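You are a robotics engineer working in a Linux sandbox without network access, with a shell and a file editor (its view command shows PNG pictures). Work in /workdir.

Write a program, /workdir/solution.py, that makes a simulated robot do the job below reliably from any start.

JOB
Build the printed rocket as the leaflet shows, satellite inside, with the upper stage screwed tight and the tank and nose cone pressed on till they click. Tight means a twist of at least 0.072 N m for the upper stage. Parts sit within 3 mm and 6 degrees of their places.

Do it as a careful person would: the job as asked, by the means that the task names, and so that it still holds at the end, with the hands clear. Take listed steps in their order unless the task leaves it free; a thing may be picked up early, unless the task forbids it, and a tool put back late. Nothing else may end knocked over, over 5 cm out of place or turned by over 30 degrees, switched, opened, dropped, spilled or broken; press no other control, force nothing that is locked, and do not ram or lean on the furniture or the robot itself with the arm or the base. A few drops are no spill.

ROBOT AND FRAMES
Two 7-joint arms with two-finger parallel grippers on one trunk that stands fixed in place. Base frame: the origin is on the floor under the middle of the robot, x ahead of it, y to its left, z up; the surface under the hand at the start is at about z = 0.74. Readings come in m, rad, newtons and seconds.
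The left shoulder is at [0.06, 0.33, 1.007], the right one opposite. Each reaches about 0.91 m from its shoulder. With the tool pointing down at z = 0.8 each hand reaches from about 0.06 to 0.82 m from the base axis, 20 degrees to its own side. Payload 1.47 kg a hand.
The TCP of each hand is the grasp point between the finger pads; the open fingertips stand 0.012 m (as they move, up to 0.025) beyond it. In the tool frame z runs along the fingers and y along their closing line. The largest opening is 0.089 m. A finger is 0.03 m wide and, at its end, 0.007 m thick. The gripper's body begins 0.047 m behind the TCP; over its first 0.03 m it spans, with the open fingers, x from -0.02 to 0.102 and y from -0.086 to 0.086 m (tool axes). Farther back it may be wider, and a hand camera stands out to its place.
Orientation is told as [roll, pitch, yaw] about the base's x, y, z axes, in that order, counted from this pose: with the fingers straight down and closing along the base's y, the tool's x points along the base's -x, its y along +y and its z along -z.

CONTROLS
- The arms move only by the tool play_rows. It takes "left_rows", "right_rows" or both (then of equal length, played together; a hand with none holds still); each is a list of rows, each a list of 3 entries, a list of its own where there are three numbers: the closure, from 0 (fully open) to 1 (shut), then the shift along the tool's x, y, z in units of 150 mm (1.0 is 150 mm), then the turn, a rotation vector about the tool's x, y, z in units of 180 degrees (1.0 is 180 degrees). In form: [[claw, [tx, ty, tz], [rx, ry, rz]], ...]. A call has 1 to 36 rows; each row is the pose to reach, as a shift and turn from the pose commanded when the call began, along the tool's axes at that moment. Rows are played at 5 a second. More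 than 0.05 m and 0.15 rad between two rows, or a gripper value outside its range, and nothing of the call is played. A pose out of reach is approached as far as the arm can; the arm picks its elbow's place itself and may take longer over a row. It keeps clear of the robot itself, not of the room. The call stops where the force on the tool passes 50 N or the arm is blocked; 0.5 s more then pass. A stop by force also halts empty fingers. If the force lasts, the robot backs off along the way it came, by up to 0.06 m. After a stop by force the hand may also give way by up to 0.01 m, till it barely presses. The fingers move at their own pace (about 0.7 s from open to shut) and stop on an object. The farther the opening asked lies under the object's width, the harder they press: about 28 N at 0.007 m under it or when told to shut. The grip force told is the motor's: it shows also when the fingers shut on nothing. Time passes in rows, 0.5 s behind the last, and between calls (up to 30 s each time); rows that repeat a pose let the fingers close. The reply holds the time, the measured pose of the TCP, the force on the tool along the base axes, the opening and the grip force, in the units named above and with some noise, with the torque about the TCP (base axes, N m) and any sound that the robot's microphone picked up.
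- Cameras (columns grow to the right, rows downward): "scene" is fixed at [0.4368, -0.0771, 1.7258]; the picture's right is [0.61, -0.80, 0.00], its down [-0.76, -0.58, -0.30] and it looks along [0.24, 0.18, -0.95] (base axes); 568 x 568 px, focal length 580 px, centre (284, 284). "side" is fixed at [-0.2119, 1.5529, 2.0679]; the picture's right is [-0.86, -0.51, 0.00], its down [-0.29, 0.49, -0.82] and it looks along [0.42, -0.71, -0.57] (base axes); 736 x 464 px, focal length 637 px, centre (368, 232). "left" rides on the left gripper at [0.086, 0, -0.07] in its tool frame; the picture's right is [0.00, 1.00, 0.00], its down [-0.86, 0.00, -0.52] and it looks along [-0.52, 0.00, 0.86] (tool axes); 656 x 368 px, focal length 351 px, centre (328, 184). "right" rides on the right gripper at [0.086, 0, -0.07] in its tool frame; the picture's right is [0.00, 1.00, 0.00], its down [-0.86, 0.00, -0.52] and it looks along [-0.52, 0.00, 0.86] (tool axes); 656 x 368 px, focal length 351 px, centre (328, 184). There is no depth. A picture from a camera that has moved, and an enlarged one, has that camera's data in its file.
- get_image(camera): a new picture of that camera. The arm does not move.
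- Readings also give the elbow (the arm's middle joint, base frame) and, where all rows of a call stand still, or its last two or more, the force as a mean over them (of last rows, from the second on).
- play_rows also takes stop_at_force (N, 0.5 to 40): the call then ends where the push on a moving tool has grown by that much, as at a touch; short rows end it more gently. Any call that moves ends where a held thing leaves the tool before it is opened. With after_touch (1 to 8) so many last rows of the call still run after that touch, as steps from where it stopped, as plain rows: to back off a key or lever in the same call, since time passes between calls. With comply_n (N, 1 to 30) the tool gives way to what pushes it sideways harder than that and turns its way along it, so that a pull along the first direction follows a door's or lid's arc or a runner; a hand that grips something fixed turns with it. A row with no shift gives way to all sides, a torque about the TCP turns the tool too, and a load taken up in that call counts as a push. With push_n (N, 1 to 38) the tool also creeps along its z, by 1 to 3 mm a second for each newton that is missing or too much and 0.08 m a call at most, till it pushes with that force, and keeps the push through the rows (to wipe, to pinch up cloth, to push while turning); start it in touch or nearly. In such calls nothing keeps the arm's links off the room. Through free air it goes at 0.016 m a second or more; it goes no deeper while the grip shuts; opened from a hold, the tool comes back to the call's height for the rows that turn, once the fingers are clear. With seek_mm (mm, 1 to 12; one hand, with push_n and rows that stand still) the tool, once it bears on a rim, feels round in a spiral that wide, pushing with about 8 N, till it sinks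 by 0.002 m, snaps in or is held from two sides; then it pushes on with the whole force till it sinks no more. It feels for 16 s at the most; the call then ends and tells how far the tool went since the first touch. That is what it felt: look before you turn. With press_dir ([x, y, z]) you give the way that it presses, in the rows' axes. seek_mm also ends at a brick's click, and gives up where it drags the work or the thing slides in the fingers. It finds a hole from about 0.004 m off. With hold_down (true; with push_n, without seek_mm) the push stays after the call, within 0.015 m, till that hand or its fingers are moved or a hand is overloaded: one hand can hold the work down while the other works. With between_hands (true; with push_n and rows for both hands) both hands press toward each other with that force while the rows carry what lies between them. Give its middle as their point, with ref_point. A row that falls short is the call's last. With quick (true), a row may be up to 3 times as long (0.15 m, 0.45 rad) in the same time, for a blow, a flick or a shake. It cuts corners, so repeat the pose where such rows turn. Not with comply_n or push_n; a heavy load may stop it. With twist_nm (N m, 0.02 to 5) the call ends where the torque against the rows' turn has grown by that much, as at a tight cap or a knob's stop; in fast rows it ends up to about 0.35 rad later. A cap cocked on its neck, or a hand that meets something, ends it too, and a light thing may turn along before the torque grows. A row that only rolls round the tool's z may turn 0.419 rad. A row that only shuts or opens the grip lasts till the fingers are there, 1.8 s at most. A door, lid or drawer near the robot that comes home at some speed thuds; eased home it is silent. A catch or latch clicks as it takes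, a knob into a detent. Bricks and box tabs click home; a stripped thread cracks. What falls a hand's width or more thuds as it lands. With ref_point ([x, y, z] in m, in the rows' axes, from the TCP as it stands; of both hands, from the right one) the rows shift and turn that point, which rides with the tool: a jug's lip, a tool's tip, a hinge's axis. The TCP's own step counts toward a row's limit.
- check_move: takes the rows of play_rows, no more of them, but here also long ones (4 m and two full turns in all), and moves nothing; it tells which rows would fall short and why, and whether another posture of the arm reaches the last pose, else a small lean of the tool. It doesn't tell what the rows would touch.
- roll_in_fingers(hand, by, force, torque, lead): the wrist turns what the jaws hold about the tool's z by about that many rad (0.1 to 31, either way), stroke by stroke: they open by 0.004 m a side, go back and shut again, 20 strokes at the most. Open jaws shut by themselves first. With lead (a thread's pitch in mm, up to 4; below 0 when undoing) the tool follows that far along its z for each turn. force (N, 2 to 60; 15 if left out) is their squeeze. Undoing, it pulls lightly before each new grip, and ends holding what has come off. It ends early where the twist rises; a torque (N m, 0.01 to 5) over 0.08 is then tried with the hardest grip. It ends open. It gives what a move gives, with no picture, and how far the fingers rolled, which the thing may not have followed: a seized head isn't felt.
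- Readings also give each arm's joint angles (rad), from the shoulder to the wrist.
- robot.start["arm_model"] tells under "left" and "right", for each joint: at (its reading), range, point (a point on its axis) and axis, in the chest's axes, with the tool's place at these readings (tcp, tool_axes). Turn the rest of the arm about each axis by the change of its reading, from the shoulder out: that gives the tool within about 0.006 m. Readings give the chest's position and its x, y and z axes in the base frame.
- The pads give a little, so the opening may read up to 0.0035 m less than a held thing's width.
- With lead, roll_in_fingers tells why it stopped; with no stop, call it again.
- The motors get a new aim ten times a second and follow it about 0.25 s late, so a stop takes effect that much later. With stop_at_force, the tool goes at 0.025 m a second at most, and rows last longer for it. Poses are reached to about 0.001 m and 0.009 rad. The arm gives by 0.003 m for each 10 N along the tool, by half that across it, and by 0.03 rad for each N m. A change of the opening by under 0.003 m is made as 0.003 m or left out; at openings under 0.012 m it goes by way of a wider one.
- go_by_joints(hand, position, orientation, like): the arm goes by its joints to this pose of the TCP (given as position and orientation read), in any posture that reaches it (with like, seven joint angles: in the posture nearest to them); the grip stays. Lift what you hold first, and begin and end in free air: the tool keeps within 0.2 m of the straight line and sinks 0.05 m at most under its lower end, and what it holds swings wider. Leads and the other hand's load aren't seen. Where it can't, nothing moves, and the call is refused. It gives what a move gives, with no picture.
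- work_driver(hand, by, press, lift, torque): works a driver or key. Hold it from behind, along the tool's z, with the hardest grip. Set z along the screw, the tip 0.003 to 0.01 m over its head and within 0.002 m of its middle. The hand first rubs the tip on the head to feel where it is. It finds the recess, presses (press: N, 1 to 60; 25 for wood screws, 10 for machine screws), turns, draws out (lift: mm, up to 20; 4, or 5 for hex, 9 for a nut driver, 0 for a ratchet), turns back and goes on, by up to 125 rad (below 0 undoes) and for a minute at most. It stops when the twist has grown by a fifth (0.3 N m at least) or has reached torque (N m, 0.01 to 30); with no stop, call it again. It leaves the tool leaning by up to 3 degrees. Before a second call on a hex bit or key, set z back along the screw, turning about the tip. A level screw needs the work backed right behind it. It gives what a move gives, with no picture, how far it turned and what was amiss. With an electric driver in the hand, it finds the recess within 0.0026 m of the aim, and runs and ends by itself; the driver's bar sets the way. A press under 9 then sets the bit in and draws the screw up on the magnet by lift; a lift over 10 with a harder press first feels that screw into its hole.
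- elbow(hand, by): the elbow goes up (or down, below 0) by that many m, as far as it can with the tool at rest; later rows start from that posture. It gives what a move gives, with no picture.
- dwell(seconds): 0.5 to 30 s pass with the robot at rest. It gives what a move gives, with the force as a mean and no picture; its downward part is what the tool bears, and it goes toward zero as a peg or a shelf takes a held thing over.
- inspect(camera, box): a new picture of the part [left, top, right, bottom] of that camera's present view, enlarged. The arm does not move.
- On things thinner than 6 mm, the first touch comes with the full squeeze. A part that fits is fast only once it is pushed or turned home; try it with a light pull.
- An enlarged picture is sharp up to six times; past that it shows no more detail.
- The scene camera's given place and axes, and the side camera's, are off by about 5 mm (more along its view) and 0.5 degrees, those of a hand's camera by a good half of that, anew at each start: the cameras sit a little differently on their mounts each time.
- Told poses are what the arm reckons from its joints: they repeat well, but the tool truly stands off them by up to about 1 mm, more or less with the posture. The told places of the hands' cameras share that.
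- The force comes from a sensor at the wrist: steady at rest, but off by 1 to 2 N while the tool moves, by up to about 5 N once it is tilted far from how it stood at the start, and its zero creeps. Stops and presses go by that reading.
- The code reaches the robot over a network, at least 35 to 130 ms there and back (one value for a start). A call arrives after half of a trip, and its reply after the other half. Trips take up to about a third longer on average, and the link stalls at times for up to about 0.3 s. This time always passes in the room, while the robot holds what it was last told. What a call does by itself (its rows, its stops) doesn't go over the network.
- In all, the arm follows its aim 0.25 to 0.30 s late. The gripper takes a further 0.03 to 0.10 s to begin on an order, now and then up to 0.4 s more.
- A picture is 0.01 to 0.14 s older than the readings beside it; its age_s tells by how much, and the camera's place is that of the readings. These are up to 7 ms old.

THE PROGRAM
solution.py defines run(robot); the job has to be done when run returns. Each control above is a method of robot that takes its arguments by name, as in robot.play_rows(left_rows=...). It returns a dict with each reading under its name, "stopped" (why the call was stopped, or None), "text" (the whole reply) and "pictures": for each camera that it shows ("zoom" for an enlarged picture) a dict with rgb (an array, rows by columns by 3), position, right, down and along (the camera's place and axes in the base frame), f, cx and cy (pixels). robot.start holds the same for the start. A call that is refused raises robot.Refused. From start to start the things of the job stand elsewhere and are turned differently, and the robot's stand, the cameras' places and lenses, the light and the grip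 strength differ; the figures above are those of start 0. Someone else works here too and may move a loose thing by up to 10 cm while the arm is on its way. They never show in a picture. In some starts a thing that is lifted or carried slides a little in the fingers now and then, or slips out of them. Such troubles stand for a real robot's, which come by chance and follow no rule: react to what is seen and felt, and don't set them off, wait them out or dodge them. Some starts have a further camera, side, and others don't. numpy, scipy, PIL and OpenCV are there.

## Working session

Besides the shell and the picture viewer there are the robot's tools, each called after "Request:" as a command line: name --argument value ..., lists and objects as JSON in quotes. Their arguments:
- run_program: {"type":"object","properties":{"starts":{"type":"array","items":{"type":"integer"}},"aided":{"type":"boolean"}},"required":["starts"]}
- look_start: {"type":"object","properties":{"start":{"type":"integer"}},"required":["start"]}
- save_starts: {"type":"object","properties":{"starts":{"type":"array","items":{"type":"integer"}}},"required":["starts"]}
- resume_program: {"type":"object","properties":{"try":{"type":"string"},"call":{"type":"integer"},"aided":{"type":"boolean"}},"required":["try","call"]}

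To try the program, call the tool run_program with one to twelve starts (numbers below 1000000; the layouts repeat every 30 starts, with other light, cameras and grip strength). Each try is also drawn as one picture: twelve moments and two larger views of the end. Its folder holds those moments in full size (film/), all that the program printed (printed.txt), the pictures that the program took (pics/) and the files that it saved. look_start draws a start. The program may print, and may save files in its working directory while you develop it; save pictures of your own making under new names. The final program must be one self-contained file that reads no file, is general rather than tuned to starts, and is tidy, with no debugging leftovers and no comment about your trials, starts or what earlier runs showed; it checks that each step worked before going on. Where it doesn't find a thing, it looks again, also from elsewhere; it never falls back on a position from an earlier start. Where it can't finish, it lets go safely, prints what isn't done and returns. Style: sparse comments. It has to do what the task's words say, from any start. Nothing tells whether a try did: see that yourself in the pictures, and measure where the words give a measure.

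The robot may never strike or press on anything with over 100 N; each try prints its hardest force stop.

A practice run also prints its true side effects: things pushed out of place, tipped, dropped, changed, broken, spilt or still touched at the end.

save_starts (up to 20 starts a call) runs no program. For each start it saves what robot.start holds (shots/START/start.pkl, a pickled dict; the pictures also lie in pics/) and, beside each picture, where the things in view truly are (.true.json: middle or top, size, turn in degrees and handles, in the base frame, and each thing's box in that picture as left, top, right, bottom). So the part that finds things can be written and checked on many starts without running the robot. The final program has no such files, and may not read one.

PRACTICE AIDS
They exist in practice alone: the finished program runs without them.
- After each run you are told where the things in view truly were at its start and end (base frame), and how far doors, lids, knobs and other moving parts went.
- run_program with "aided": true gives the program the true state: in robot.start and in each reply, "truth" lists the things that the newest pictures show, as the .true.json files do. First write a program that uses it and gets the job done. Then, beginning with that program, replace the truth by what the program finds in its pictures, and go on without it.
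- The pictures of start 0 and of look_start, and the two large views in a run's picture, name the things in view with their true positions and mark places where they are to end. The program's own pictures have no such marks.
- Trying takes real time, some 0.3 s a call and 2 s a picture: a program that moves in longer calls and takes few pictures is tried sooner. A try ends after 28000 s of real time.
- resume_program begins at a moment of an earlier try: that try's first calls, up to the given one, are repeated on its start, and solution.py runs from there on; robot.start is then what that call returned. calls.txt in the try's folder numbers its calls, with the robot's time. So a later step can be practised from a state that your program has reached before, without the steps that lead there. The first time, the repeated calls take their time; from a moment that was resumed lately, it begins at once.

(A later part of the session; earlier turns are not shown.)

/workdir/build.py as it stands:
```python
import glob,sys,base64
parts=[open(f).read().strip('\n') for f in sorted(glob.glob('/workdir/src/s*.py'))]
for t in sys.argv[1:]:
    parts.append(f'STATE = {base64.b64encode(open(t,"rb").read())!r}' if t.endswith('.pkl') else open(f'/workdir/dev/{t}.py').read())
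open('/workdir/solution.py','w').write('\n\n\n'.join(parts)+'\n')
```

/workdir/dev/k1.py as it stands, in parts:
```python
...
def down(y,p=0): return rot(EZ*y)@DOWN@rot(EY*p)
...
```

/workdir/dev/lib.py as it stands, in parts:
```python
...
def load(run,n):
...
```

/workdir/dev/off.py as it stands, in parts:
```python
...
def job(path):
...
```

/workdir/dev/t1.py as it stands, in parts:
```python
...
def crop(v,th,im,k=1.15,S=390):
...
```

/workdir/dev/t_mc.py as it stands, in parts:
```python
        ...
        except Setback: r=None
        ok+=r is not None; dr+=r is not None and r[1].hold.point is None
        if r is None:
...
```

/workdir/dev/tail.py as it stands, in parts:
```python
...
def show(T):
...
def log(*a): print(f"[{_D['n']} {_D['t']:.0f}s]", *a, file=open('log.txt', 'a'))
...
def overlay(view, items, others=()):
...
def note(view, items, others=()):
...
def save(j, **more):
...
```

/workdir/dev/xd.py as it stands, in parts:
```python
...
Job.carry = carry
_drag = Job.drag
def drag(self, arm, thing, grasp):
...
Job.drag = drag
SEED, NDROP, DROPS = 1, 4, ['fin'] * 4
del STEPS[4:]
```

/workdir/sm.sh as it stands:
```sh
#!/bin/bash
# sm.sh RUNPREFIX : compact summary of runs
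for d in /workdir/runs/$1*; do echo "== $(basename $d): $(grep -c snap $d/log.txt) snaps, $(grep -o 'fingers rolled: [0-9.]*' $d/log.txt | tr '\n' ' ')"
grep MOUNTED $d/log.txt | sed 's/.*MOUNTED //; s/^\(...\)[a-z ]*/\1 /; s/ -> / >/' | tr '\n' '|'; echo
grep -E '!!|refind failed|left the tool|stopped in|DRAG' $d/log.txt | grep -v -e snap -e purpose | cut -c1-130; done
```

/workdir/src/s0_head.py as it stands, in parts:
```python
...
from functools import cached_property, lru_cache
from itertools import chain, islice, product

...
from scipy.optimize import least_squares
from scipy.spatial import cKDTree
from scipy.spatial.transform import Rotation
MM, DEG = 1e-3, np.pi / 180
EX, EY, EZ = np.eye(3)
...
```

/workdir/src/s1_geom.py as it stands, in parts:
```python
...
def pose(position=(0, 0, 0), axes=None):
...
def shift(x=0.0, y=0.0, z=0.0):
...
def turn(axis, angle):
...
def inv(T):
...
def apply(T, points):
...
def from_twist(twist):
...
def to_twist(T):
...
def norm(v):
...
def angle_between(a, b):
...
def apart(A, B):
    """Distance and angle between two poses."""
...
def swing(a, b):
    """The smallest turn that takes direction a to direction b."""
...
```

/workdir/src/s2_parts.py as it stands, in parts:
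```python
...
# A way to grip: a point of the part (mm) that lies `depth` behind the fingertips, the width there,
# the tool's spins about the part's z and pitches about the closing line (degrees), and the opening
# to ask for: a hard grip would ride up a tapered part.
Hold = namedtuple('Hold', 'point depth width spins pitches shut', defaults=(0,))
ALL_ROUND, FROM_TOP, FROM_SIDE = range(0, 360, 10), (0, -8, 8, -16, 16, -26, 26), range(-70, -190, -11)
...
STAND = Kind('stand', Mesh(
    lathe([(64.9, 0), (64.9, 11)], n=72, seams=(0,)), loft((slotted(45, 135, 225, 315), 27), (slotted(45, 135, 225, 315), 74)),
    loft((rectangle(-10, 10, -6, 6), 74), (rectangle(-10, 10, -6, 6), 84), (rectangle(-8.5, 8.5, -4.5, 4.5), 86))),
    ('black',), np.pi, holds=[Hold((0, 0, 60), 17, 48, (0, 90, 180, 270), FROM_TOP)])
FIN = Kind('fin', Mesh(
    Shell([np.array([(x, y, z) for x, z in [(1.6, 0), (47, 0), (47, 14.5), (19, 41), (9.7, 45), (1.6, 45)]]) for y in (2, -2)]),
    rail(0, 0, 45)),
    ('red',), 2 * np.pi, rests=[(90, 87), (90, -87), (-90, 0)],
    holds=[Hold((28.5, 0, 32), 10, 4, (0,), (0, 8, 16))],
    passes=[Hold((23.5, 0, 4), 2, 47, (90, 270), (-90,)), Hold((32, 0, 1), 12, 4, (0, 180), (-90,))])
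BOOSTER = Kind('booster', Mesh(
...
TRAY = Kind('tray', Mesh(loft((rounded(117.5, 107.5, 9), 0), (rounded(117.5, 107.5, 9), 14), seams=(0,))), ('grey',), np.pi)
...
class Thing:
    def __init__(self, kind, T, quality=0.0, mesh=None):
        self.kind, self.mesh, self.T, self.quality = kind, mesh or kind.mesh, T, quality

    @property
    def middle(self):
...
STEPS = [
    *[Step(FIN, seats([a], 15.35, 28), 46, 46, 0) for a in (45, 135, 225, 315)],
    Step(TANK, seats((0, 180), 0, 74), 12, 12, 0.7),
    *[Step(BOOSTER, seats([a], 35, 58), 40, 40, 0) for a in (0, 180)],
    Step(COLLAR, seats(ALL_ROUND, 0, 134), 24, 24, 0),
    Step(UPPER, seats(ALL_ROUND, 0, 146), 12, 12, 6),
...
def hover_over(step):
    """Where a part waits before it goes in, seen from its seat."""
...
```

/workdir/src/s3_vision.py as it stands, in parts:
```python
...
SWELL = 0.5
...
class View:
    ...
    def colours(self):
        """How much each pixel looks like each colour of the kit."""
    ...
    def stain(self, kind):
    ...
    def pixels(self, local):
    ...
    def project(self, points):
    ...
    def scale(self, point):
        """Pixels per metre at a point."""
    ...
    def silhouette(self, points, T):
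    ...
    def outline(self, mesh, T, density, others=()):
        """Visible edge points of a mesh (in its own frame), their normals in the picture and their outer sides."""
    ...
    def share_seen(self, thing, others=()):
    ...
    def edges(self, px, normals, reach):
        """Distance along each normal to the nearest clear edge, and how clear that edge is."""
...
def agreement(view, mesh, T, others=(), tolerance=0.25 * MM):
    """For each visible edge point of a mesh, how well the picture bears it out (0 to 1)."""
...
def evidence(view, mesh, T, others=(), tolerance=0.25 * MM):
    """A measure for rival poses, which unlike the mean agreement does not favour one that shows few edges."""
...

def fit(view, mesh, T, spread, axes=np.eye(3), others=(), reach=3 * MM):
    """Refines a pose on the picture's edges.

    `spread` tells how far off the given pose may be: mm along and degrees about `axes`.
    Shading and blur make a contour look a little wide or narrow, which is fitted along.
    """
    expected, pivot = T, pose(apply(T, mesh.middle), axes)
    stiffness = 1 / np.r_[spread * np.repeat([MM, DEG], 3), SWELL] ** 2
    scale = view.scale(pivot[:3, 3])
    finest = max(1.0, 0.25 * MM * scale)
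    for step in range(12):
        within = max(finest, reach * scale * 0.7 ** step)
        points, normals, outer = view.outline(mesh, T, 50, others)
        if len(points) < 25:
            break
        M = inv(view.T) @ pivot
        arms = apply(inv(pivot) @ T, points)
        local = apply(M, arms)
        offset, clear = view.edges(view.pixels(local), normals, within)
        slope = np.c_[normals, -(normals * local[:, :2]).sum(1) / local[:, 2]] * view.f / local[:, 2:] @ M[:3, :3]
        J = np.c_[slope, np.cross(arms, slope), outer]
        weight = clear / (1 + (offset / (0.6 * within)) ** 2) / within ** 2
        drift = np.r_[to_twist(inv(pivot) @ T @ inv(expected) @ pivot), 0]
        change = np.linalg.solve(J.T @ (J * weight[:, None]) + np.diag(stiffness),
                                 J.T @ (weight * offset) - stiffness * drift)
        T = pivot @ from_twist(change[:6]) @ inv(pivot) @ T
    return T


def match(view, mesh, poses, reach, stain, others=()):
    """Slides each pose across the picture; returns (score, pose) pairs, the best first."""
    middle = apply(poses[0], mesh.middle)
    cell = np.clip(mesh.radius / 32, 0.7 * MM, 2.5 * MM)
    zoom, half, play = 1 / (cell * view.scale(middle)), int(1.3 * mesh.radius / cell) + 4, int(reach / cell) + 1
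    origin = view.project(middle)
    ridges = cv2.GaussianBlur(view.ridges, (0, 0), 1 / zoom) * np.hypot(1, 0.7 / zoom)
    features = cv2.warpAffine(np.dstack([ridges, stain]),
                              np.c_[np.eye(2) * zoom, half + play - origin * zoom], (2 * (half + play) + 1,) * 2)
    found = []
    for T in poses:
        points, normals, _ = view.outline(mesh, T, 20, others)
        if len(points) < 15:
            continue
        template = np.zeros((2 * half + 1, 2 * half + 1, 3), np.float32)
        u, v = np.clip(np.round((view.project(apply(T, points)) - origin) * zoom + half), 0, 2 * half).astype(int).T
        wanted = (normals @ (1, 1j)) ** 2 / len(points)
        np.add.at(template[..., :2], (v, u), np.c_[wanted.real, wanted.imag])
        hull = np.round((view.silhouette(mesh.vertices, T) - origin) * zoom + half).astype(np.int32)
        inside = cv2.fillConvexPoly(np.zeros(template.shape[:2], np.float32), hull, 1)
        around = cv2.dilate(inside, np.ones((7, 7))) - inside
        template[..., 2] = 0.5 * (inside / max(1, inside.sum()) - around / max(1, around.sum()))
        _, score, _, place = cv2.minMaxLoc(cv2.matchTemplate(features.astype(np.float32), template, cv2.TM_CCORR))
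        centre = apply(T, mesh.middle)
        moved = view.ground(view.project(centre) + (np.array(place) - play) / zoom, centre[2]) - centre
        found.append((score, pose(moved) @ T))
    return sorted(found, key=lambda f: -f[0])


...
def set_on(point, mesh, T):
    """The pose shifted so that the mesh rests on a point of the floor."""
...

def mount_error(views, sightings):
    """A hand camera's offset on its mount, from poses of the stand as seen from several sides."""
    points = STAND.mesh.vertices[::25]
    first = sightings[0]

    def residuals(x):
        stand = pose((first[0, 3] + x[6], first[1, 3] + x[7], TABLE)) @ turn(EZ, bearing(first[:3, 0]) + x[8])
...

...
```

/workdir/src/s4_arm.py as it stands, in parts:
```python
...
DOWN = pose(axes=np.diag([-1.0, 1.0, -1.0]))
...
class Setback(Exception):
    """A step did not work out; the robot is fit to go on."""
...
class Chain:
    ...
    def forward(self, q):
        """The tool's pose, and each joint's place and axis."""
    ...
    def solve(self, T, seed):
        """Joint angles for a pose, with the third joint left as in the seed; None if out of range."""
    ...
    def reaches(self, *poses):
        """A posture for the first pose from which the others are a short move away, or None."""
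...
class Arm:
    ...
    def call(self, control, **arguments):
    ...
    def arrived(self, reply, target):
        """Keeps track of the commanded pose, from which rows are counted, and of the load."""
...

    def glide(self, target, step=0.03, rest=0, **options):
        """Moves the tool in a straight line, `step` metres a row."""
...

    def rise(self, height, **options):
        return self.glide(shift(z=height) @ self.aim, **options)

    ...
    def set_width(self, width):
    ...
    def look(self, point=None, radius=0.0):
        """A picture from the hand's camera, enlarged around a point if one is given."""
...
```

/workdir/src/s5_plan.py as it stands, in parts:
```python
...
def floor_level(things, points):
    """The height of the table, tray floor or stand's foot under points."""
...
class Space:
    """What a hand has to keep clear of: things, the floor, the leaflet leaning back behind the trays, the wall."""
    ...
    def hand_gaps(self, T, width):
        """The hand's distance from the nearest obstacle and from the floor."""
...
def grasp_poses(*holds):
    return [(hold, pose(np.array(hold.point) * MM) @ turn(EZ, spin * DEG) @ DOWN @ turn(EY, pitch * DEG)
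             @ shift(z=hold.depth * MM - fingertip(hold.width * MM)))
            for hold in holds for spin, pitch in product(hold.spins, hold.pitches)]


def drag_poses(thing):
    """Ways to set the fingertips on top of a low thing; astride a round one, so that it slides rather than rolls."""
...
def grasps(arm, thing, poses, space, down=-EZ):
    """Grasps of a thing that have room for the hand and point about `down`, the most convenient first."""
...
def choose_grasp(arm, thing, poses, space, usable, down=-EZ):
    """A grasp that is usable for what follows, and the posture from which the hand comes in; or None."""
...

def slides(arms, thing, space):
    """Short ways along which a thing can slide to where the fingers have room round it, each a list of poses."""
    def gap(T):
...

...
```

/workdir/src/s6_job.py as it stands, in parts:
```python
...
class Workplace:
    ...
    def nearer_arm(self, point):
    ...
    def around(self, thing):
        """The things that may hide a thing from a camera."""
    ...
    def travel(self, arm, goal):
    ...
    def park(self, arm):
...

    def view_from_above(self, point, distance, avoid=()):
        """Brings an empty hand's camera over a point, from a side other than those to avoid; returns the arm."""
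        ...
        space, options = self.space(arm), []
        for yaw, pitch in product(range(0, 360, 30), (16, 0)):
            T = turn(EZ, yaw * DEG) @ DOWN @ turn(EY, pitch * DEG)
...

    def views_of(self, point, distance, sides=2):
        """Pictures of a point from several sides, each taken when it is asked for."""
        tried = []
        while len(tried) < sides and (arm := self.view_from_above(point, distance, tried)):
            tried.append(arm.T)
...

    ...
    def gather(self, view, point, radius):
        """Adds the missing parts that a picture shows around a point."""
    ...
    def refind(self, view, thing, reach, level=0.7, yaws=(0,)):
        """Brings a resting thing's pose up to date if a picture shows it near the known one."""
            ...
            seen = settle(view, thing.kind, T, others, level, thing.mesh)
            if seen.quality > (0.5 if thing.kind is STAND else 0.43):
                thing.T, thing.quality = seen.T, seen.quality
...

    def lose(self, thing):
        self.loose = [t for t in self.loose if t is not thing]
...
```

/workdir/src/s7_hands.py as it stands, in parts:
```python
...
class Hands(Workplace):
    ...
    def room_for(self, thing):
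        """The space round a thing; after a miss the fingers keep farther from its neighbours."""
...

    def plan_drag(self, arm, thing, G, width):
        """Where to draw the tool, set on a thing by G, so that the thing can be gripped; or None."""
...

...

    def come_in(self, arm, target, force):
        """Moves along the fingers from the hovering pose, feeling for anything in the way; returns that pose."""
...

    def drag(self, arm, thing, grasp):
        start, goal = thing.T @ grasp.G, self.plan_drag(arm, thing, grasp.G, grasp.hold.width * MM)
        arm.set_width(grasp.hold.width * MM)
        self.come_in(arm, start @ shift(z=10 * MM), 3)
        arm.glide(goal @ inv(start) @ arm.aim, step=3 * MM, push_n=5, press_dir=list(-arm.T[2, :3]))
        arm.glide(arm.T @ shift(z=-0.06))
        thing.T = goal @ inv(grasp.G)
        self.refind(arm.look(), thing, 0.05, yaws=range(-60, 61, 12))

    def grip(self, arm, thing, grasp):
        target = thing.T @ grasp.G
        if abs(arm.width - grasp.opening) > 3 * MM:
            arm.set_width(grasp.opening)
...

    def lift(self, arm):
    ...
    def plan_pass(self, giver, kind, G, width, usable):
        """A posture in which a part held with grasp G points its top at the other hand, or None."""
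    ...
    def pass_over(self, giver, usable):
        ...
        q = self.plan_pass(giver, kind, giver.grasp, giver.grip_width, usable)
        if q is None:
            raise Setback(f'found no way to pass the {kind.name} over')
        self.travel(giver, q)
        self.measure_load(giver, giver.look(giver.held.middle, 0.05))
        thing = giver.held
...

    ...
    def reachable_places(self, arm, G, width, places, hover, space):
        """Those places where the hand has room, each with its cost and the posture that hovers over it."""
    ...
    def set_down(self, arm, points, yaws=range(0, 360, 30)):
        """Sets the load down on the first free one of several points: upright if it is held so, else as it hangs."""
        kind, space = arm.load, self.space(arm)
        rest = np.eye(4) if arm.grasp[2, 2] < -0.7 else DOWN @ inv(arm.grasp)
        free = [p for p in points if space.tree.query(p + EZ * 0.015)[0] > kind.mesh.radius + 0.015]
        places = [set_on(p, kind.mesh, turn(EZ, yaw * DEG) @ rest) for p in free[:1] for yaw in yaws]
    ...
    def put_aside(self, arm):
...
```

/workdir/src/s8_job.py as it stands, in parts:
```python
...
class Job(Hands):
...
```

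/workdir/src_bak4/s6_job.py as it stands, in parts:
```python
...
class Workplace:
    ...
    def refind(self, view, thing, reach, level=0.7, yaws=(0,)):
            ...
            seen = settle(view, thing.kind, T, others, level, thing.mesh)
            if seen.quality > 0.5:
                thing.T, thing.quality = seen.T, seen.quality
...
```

```bash
cd /workdir && python3 - <<'E'
def sub(f,a,b):
    s=open(f).read(); assert s.count(a)==1,(f,a,s.count(a)); open(f,'w').write(s.replace(a,b))
def between(f,a,b,new):
    s=open(f).read(); i=s.index(a); j=s.index(b,i) if b else len(s); open(f,'w').write(s[:i]+new+s[j:])
sub('src/s0_head.py','from itertools','from heapq import heappop, heappush\nfrom itertools')
sub('src/s0_head.py','import cKDTree','import ConvexHull, cKDTree')
P='src/s2_parts.py'
sub(P,'''# the tool's spins about the part's z and pitches about the closing line (degrees), and the opening
# to ask for: a hard grip would ride up a tapered part.
Hold = namedtuple('Hold', 'point depth width spins pitches shut', defaults=(0,))''',
'''# the tool's spins about the part's z and pitches about the closing line (degrees), the opening to
# ask for (a hard grip would ride up a tapered part), and a slant of it all about the part's y.
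Hold = namedtuple('Hold', 'point depth width spins pitches shut slant', defaults=(0, 0))''')
sub(P,"rests=[(90, 87), (90, -87), (-90, 0)],","rests=[(90, 87), (90, -87), (-90, 0), (136.6, 0)],")
sub(P,'''    passes=[Hold((23.5, 0, 4), 2, 47, (90, 270), (-90,)), Hold((32, 0, 1), 12, 4, (0, 180), (-90,))])''',
'''    passes=[*[Hold(point, 2, width, (90, 270), (-90,), slant=slant + half_turn) for half_turn in (0, 180)
              for point, width, slant in [((23.5, 0, 4), 47, 0), ((23.5, 0, 13), 47, 0), ((23.5, 0, -5), 47, 0),
                                          ((4, 0, 22.5), 45, 90), ((-6, 0, 22.5), 45, 90), ((14.7, 0, 15.5), 43, -46.6)]],
            Hold((32, 0, 1), 12, 4, (0, 180), (90, -90)), Hold((30, 0, 10), 0, 4, (0, 180), (135, -135, 180)),
            Hold((8, 0, 10), 0, 8, (0, 180), (-90, -113, -137, -160, 90, 113, 137, 160))])''')
sub(P,"        self.kind, self.mesh, self.T, self.quality = kind, mesh or kind.mesh, T, quality\n",
"        self.kind, self.mesh, self.T, self.quality = kind, mesh or kind.mesh, T, quality\n        self.examined = False\n")

V='src/s3_vision.py'
between(V,'def fit(view, mesh','def match(','''def misfit(view, mesh, T, pivot, others, reach):
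    """For each edge point: how it moves with the pose, how far off the picture's edge is, and its weight."""
    points, normals, outer = view.outline(mesh, T, 50, others)
    if len(points) < 25:
        return np.zeros((0, 7)), np.zeros(0), np.zeros(0)
    within = max(1.0, max(0.25 * MM, reach) * view.scale(pivot[:3, 3]))
    M = inv(view.T) @ pivot
    arms = apply(inv(pivot) @ T, points)
    local = apply(M, arms)
    offset, clear = view.edges(view.pixels(local), normals, within)
    slope = np.c_[normals, -(normals * local[:, :2]).sum(1) / local[:, 2]] * view.f / local[:, 2:] @ M[:3, :3]
    return np.c_[slope, np.cross(arms, slope), outer], offset, clear / (1 + (offset / (0.6 * within)) ** 2) / within ** 2


def fit(views, mesh, T, spread, axes=np.eye(3), others=(), reach=3 * MM):
    """Refines a pose on the edges in one picture, or in a list of them.

    `spread` tells how far off the given pose may be: mm along and degrees about `axes`.
    Shading and blur make a contour look a little wide or narrow, which is fitted along.
    """
    views = views if isinstance(views, list) else [views]
    expected, pivot = T, pose(apply(T, mesh.middle), axes)
    stiffness = 1 / np.r_[spread * np.repeat([MM, DEG], 3), SWELL] ** 2
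    for step in range(12):
        J, offset, weight = map(np.concatenate, zip(*[misfit(v, mesh, T, pivot, others, reach * 0.7 ** step) for v in views]))
        if not len(J):
            break
        drift = np.r_[to_twist(inv(pivot) @ T @ inv(expected) @ pivot), 0]
        change = np.linalg.solve(J.T @ (J * weight[:, None]) + np.diag(stiffness),
                                 J.T @ (weight * offset) - stiffness * drift)
        T = pivot @ from_twist(change[:6]) @ inv(pivot) @ T
    return T


''')
sub(V,'def mount_error(','''def tangent_planes(view, thing, neighbours):
    """Planes (normal, offset) through the camera that touch the patch of a thing's colour near its place."""
    mask = (view.stain(thing.kind) > 0.5).astype(np.uint8)
    for other in neighbours:
        if other.kind.colours[0] == thing.kind.colours[0]:
            cv2.fillConvexPoly(mask, np.round(view.silhouette(other.mesh.vertices, other.T)).astype(np.int32), 0)
    _, labels = cv2.connectedComponents(cv2.morphologyEx(mask, cv2.MORPH_OPEN, np.ones((3, 3))))
    px, label = np.argwhere(labels)[:, ::-1], labels[labels > 0]
    radii = norm(px - view.project(thing.middle)) / view.scale(thing.middle) / thing.mesh.radius
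    px = px[np.isin(label, label[radii < 0.8]) & (radii < 2.2)]
    if len(px) < 30:
        return np.zeros((0, 4))
    angles = np.arange(16) * np.pi / 8
    outward = np.c_[np.cos(angles), np.sin(angles)]
    normals = np.c_[outward, -((px - view.centre) @ outward.T).max(axis=0) / view.f] @ view.T[:3, :3].T
    normals /= norm(normals)[:, None]
    return np.c_[normals, normals @ view.T[:3, 3]]


def poses_between(planes, mesh, count=10):
    """Distinct poses, of any orientation, in which a mesh just fits between planes."""
    normals, offsets = planes[:, :3], planes[:, 3]
    turns = Rotation.random(8000, 0).as_matrix()
    corners = mesh.vertices[::len(mesh.vertices) // 80 + 1]
    room = offsets - np.array([(normals @ R @ corners.T).max(axis=1) for R in turns])
    places = room @ np.linalg.pinv(normals).T
    excess = places @ normals.T - room
    poses = []
    for k in np.argsort(np.abs(np.minimum(excess, 4 * MM)).sum(axis=1))[:300]:
        T = pose(places[k], turns[k])
        if len(poses) < count and all(apart(T, U)[1] > 25 * DEG for U in poses):
            poses.append(T)
    return poses


def pose_from_all_sides(views, thing, neighbours, others):
    """The pose that several pictures bear out best, and how well they do."""
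    mesh, planes = thing.mesh, np.concatenate([tangent_planes(view, thing, neighbours) for view in views])
    guesses = [thing.T, *(poses_between(planes, mesh) if len(planes) > 16 else [])]
    poses = [fit(views, mesh, T, (5, 5, 5, 12, 12, 12), others=others, reach=4 * MM) for T in guesses]
    T = max(poses, key=lambda T: sum(evidence(view, mesh, T, others) for view in views))
    return T, np.median([agreement(view, mesh, T, others).mean() for view in views])


def mount_error(''')

A='src/s4_arm.py'
between(A,'    def glide(','    def rise(','''    def follow(self, poses, **options):
        """Moves the tool through poses, one a row."""
        twists = [to_twist(inv(self.aim) @ T) for T in poses]
        rows = [[self.claw, list(twist[:3] / 0.15), list(twist[3:] / np.pi)] for twist in twists]
        return self.arrived(self.call('play_rows', **{f'{self.name}_rows': rows}, **options), poses[-1])

    def glide(self, target, step=0.03, rest=0, **options):
        """Moves the tool in a straight line, `step` metres a row."""
        twist = to_twist(inv(self.aim) @ target)
        count = int(min(36 - rest, max(norm(twist[:3]) / step, norm(twist[3:]) / 0.12) + 0.999)) or 1
        shares = [*np.arange(1, count + 1) / count, *[1] * rest]
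        return self.follow([self.aim @ from_twist(twist * share) for share in shares], **options)

''')

L='src/s5_plan.py'
sub(L,"pose(np.array(hold.point) * MM) @ turn(EZ, spin * DEG) @ DOWN @ turn(EY, pitch * DEG)\n             @ shift(","pose(np.array(hold.point) * MM) @ turn(EY, hold.slant * DEG) @ turn(EZ, spin * DEG) @ DOWN\n             @ turn(EY, pitch * DEG) @ shift(")
between(L,'def slides(',None,'''def slides(arms, thing, space, cell=5 * MM):
    """Ways for a thing to slide to where the fingers have room round it, the easiest first; each is a list of shifts."""
    corners = apply(thing.T, thing.mesh.vertices)
    low, z = corners[:, 2].min(), space.points[:, 2]
    near = (z > low + 2 * MM) & (z < max(corners[:, 2].max(), low + 15 * MM)) & (norm(space.points - thing.middle) < 0.18)
    sides = ConvexHull(corners[:, :2]).equations
    outside = space.points[near, :2] @ sides[:, :2].T + sides[:, 2]
    up = max((rest[2, :3] for rest in thing.kind.rests), key=lambda up: up @ thing.T[2, :3])
    settled, ways_to_grip = swing(thing.T[:3, :3] @ up, EZ) @ thing.T, grasp_poses(*thing.kind.holds, *thing.kind.passes)

    @lru_cache(None)
    def gap(i, j):
        return (outside - sides[:, :2] @ (i, j) * cell).max(axis=1).min(initial=1)

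    def roomy(point):
        moved = Thing(thing.kind, set_on(np.r_[point[:2], floor_level(space.things, point)], thing.mesh, settled))
        tools = [(moved.T @ grasp.G, grasp.opening) for grasp in grasps(arms[0], moved, ways_to_grip, space)[:8]]
        return any(T[2, 2] < -0.95 and space.hand_gaps(T, opening)[0] > 4 * MM
                   and any(arm.chain.reaches(T) is not None for arm in arms) for T, opening in tools)

    queue, reached = [(0, [(0, 0)])], {(0, 0)}
    while queue:
        cost, way = heappop(queue)
        i, j = way[-1]
        if len(way) > 2 and (i + j) % 2 == 0 and gap(i, j) > 2 * MM and roomy(thing.middle + (i * cell, j * cell, 0)):
            yield [shift(i * cell, j * cell) for i, j in way[1:]]
        for step in product((i - 1, i, i + 1), (j - 1, j, j + 1)) if len(way) < 24 else ():
            if step not in reached and gap(*step) > min(gap(i, j), 1.5 * MM) - 0.5 * MM:
                reached.add(step)
                heappush(queue, (cost + np.hypot(step[0] - i, step[1] - j) + 2 * (gap(*step) < 3 * MM), way + [step]))
''')

W='src/s6_job.py'
sub(W,"def view_from_above(self, point, distance, avoid=()):","def view_from_above(self, point, distance, avoid, pitches):")
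sub(W,"product(range(0, 360, 30), (16, 0)):","product(range(0, 360, 30), pitches):")
sub(W,"def views_of(self, point, distance, sides=2):","def views_of(self, point, distance, sides=2, pitches=(16, 0)):")
sub(W,"self.view_from_above(point, distance, tried)","self.view_from_above(point, distance, tried, pitches)")
sub(W,"seen.quality > (0.5 if thing.kind is STAND else 0.43):","seen.quality > 0.5:")
sub(W,'''    def lose(self, thing):''','''    def examine(self, thing):
        """Measures a part from three sides, however it has fallen."""
        views = list(self.views_of(thing.middle, 0.21, 3, (0,)))
        if views:
            neighbours = [t for t in self.loose if t is not thing] + [Thing(kind, self.rocket.T @ T) for kind, T in self.mounted]
            T, quality = pose_from_all_sides(views, thing, neighbours, self.around(thing))
            if quality > 0.45:
                thing.T, thing.quality, thing.examined = T, quality, True
                self.look_round(views[-1], thing)
                return
        self.lose(thing)
        for view in views[:1]:
            self.gather(view, thing.middle, 0.12)
        raise Setback(f'the {thing.kind.name} is no longer where it was')

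    def look_round(self, view, thing):
        """Brings what stands near a thing up to date."""
        for near in self.loose:
            if near is not thing and not near.examined and norm(near.middle - thing.middle) < 0.1 and view.share_seen(near) > 0.8:
                self.refind(view, near, 12 * MM)
        for tray in self.trays:
            if view.share_seen(tray) > 0.25:
                tray.T = fit(view, tray.mesh, tray.T, (4, 4, 0.01, 0.01, 0.01, 0.7), others=self.around(tray), reach=7 * MM)

    def lose(self, thing):''')

H='src/s7_hands.py'
between(H,'    def plan_drag(','    def come_in(','''    def plan_drag(self, arm, T, width, ways, space):
        """The first of a thing's ways along which the tool, set on it at T, has room; or None."""
        for way in ways:
            if all(space.hand_gaps(step @ T, width)[0] > 1.2 * MM for step in way) and arm.chain.reaches(T, way[-1] @ T) is not None:
                return way
        return None

    def plan_pick(self, arm, thing, usable):
        """The arm, grasp and hovering posture for a thing; or None. Failing a good grasp, any will do, or a drag."""
        kind, space = thing.kind, self.room_for(thing)
        ways = lru_cache(None)(lambda: list(islice(slides(self.arms, thing, space), 12)))

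        def passable(giver, G, width):
            return self.plan_pass(giver, kind, G, width, usable) is not None

        def movable(arm, G, width):
            return self.plan_drag(arm, thing.T @ G, width, ways(), space) is not None

        for poses, test in ((grasp_poses(*kind.holds), usable), (grasp_poses(*kind.passes), passable),
                            (grasp_poses(*kind.holds, *kind.passes), lambda *grasp: True), (list(drag_poses(thing)), movable)):
            for hand in (arm, self.other(arm)):
                if choice := choose_grasp(hand, thing, poses, space, test):
                    return hand, *choice
        return None

    def pick(self, thing, usable):
        """Grips a resting thing, after drawing it out of any corner, and lifts it clear; returns the arm."""
        arm, looked = self.nearer_arm(thing.middle), False
        for _ in range(12):
            plan = self.plan_pick(arm, thing, usable)
            if plan is None and (thing.examined or thing.kind is STAND):
                break
            if plan is None:
                self.examine(thing)
                continue
            arm, grasp, q = plan
            distance, angle = apart(arm.chain.forward(q)[0], arm.T)
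            if not looked or distance > 11 * MM or angle > 15 * DEG:
                self.park(self.other(arm))
                arm.set_width(grasp.opening)
                self.travel(arm, q)
                looked = self.look_closely(arm, thing)
            elif grasp.hold.point is None:
                self.drag(arm, thing, grasp)
                looked = False
            else:
                self.lose(thing)
                self.grip(arm, thing, grasp)
                return self.lift(arm)
        thing.examined = False
        raise Setback(f'found no way to take the {thing.kind.name}')

    def look_closely(self, arm, thing):
        """Measures a thing from the hovering pose; tells whether that did, or the hand went to look from elsewhere."""
        view, others = arm.look(), self.around(thing)
        if thing.examined:
            thing.T = fit(view, thing.mesh, thing.T, (1.5, 1.5, 0.7, 1, 1, 1), others=others)
            sure = agreement(view, thing.mesh, thing.T, others).mean() > 0.4
        else:
            sure = self.refind(view, thing, 30 * MM, 0.7 if arm.calibrated else 4.0)
            sure &= thing.kind is STAND or thing.quality > (0.55 if thing.tilt < 0.1 or thing.kind is not FIN else 0.68)
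        if sure:
            self.look_round(view, thing)
        elif thing.kind is STAND:
            self.lose(thing)
            raise Setback('the stand is no longer where it was')
        else:
            self.examine(thing)
        return sure

''')
between(H,'    def drag(','    def grip(','''    def drag(self, arm, thing, grasp):
        start, width, space = thing.T @ grasp.G, grasp.hold.width * MM, self.room_for(thing)
        way = self.plan_drag(arm, start, width, slides(self.arms, thing, space), space)
        arm.set_width(width)
        self.come_in(arm, start @ shift(z=10 * MM), 3)
        arm.follow([step @ arm.aim for step in way], push_n=5, press_dir=list(-arm.T[2, :3]))
        arm.glide(arm.T @ shift(z=-0.06))
        thing.T, thing.examined = way[-1] @ thing.T, False
        if not self.refind(arm.look(), thing, 0.03, yaws=range(-30, 31, 10)):
            self.examine(thing)

''')
sub(H,'''        if q is None:
            raise Setback(f'found no way to pass the {kind.name} over')
''','''        if q is None:
            self.put_aside(giver)
            raise Setback(f'the {kind.name} has to be taken anew')
''')
sub(H,'''        """Sets the load down on the first free one of several points: upright if it is held so, else as it hangs."""
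        kind, space = arm.load, self.space(arm)
        rest = np.eye(4) if arm.grasp[2, 2] < -0.7 else DOWN @ inv(arm.grasp)
''','''        """Sets the load down on the first free one of several points.

        It is set upright if it is held so, else as it hangs; a fin that hangs on edge is leaned, to lie down.
        """
        kind, space = arm.load, self.space(arm)
        lean = turn(EX, 30 * DEG * (arm.grip_width < 0.01))
        rest = np.eye(4) if arm.grasp[2, 2] < -0.7 else lean @ DOWN @ inv(arm.grasp)
''')
E
cat > dev/t_any.py <<'E'
from off import *
import time
def test(run,ns,mid,true):
    V=[load(run,n) for n in ns]
    th=Thing(FIN,pose(mid)@pose(-FIN.mesh.middle)); nb=[t for t in V[0].things if t.kind is not TRAY and norm(t.middle-mid)>.025]
    t0=time.time(); T,q=pose_from_all_sides(V,th,nb,[(t.mesh,t.T) for t in nb]); print(run,q,apply(T,FIN.mesh.middle),true,show(T),time.time()-t0)
    return [overlay(v,[(FIN.mesh,T)],up=2).crop((*(v.project(mid)*2-130),*(v.project(mid)*2+130))) for v in V]
ims=test('029_start21',(130,222,220),np.array([.703,.218,.767]),[.706,.214,.775])+test('029_start21',(130,222,220),np.array([.592,.214,.75]),[.59,.21,.753])
W=Image.new('RGB',(260*6,260))
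for i,im in enumerate(ims): W.paste(im,(i*260,0))
W.save('../v/a.png')
E
cd dev; rm -f ../v/a.png; python3 t_any.py
```

```text
029_start21 0.3892309410474824 [0.706 0.219 0.767] [0.706, 0.214, 0.775] [699.52 195.27 788.82] [73.98 85.35  0.5 ] 1.367070198059082
029_start21 0.674193036033611 [0.589 0.211 0.752] [0.59, 0.21, 0.753] [569.89 236.24 747.67] [ -6.01  75.79 -87.44] 1.3935942649841309
```

View /workdir/v/a.png

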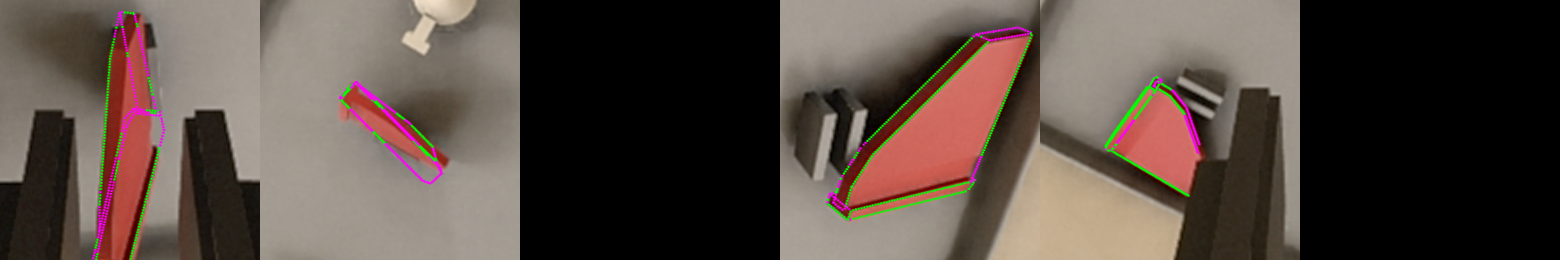

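```bash
cd /workdir && cat >> dev/tail.py <<'E'
_pfas = pose_from_all_sides
def pose_from_all_sides(views, thing, neighbours, others):
    T, q = _pfas(views, thing, neighbours, others)
    log('EXAMINE', thing.kind.name, f'{q:.2f}', [v.id for v in views], np.round(apply(T, thing.mesh.middle) * 1e3, 1), show(T))
    for v in views: note(v, [(thing.mesh, T)], others)
    return T, q
_drag = Job.drag
def drag(self, arm, thing, grasp):
    save(self); T = thing.T; m = thing.mesh.middle
    _drag(self, arm, thing, grasp)
    log('DRAG', thing.kind.name, f'tilt {angle_between((T @ grasp.G)[:3, 2], -EZ)/DEG:.0f} got', (thing.middle - apply(T, m)) * 1e3, f'{apart(T, thing.T)[1]/DEG:.0f}')
Job.drag = drag
E
python3 - <<'E'
s=open('dev/xd.py').read(); a=s.index('_drag = Job.drag'); b=s.index('SEED, NDROP'); open('dev/xd.py','w').write(s[:a]+s[b:])
s=open('dev/t_mc.py').read()
s=s.replace("dr+=r is not None and r[1].hold.point is None","dr+=r is not None and r[1].hold.point is None")
open('dev/t_mc.py','w').write(s)
E
sed -i "s/stopped in|DRAG/stopped in|DRAG|EXAMINE/" sm.sh
cat > dev/t_st.py <<'E'
from off import *
import time
for run in sys.argv[1:]:
    j=job(sorted(glob.glob(f'/workdir/runs/{run}/s[0-9]*.pkl'))[-1]); step=STEPS[len(j.mounted)]
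    places, space = [j.rocket.T @ seat for seat in step.seats], Space([j.rocket], 9)
    def usable(arm, G, width):
        return G[2, 2] < -0.7 and any(j.reachable_places(arm, G, width, places, hover_over(step), space))
    for th in j.loose:
        if th.kind is step.kind:
            t0=time.time(); r=j.plan_pick(j.nearer_arm(th.middle),th,usable)
            print(run,show(th.T),r and (r[0].name,r[1].hold,round(r[1].cost,1)),f'{time.time()-t0:.1f}')
E
cd dev; export OMP_NUM_THREADS=1 OPENBLAS_NUM_THREADS=1; python3 t_st.py 029_start1 029_start2 029_start10 029_start21; timeout 500 python3 t_mc.py 100 fin & timeout 500 python3 t_mc.py 40 booster satellite; wait
```

```text
029_start1 [581.25 193.08 738.95] [-10.3   81.44 106.86] ('left', Hold(point=None, depth=0, width=0, spins=(), pitches=(), shut=0, slant=0), np.float64(2.0)) 2.7
029_start1 [592.25  24.88 749.61] [  91.77   91.31 -178.4 ] ('left', Hold(point=(32, 0, 1), depth=12, width=4, spins=(0, 180), pitches=(90, -90), shut=0, slant=0), np.float64(1.0)) 0.2
029_start2 [468.75 140.81 737.33] [-46.12  86.94 101.16] None 0.8
029_start10 [527.69 225.37 748.48] [ 44.91  91.94 -88.83] ('left', Hold(point=None, depth=0, width=0, spins=(), pitches=(), shut=0, slant=0), np.float64(2.8)) 3.1
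029_start21 [572.15 239.51 745.84] [ -6.25  76.89 -88.24] ('left', Hold(point=None, depth=0, width=0, spins=(), pitches=(), shut=0, slant=0), np.float64(1.3)) 3.3
booster 39 drags 7 40 1.3s 3:[0.7  0.15]g12
fin 97 drags 16 100 1.0s 46:[0.54 0.24]g120 58:[0.4  0.04]g0 69:[0.7  0.19]g50
satellite 36 drags 7 40 1.7s 3:[0.38 0.04]g0 10:[ 0.52 -0.15]g0 21:[ 0.5  -0.01]g0 25:[0.44 0.04]g0
```

```bash
cd /workdir; python3 build.py tail xd && python3 -c "
import ast;ast.parse(open('solution.py').read())"
```

```text
(no output)
```

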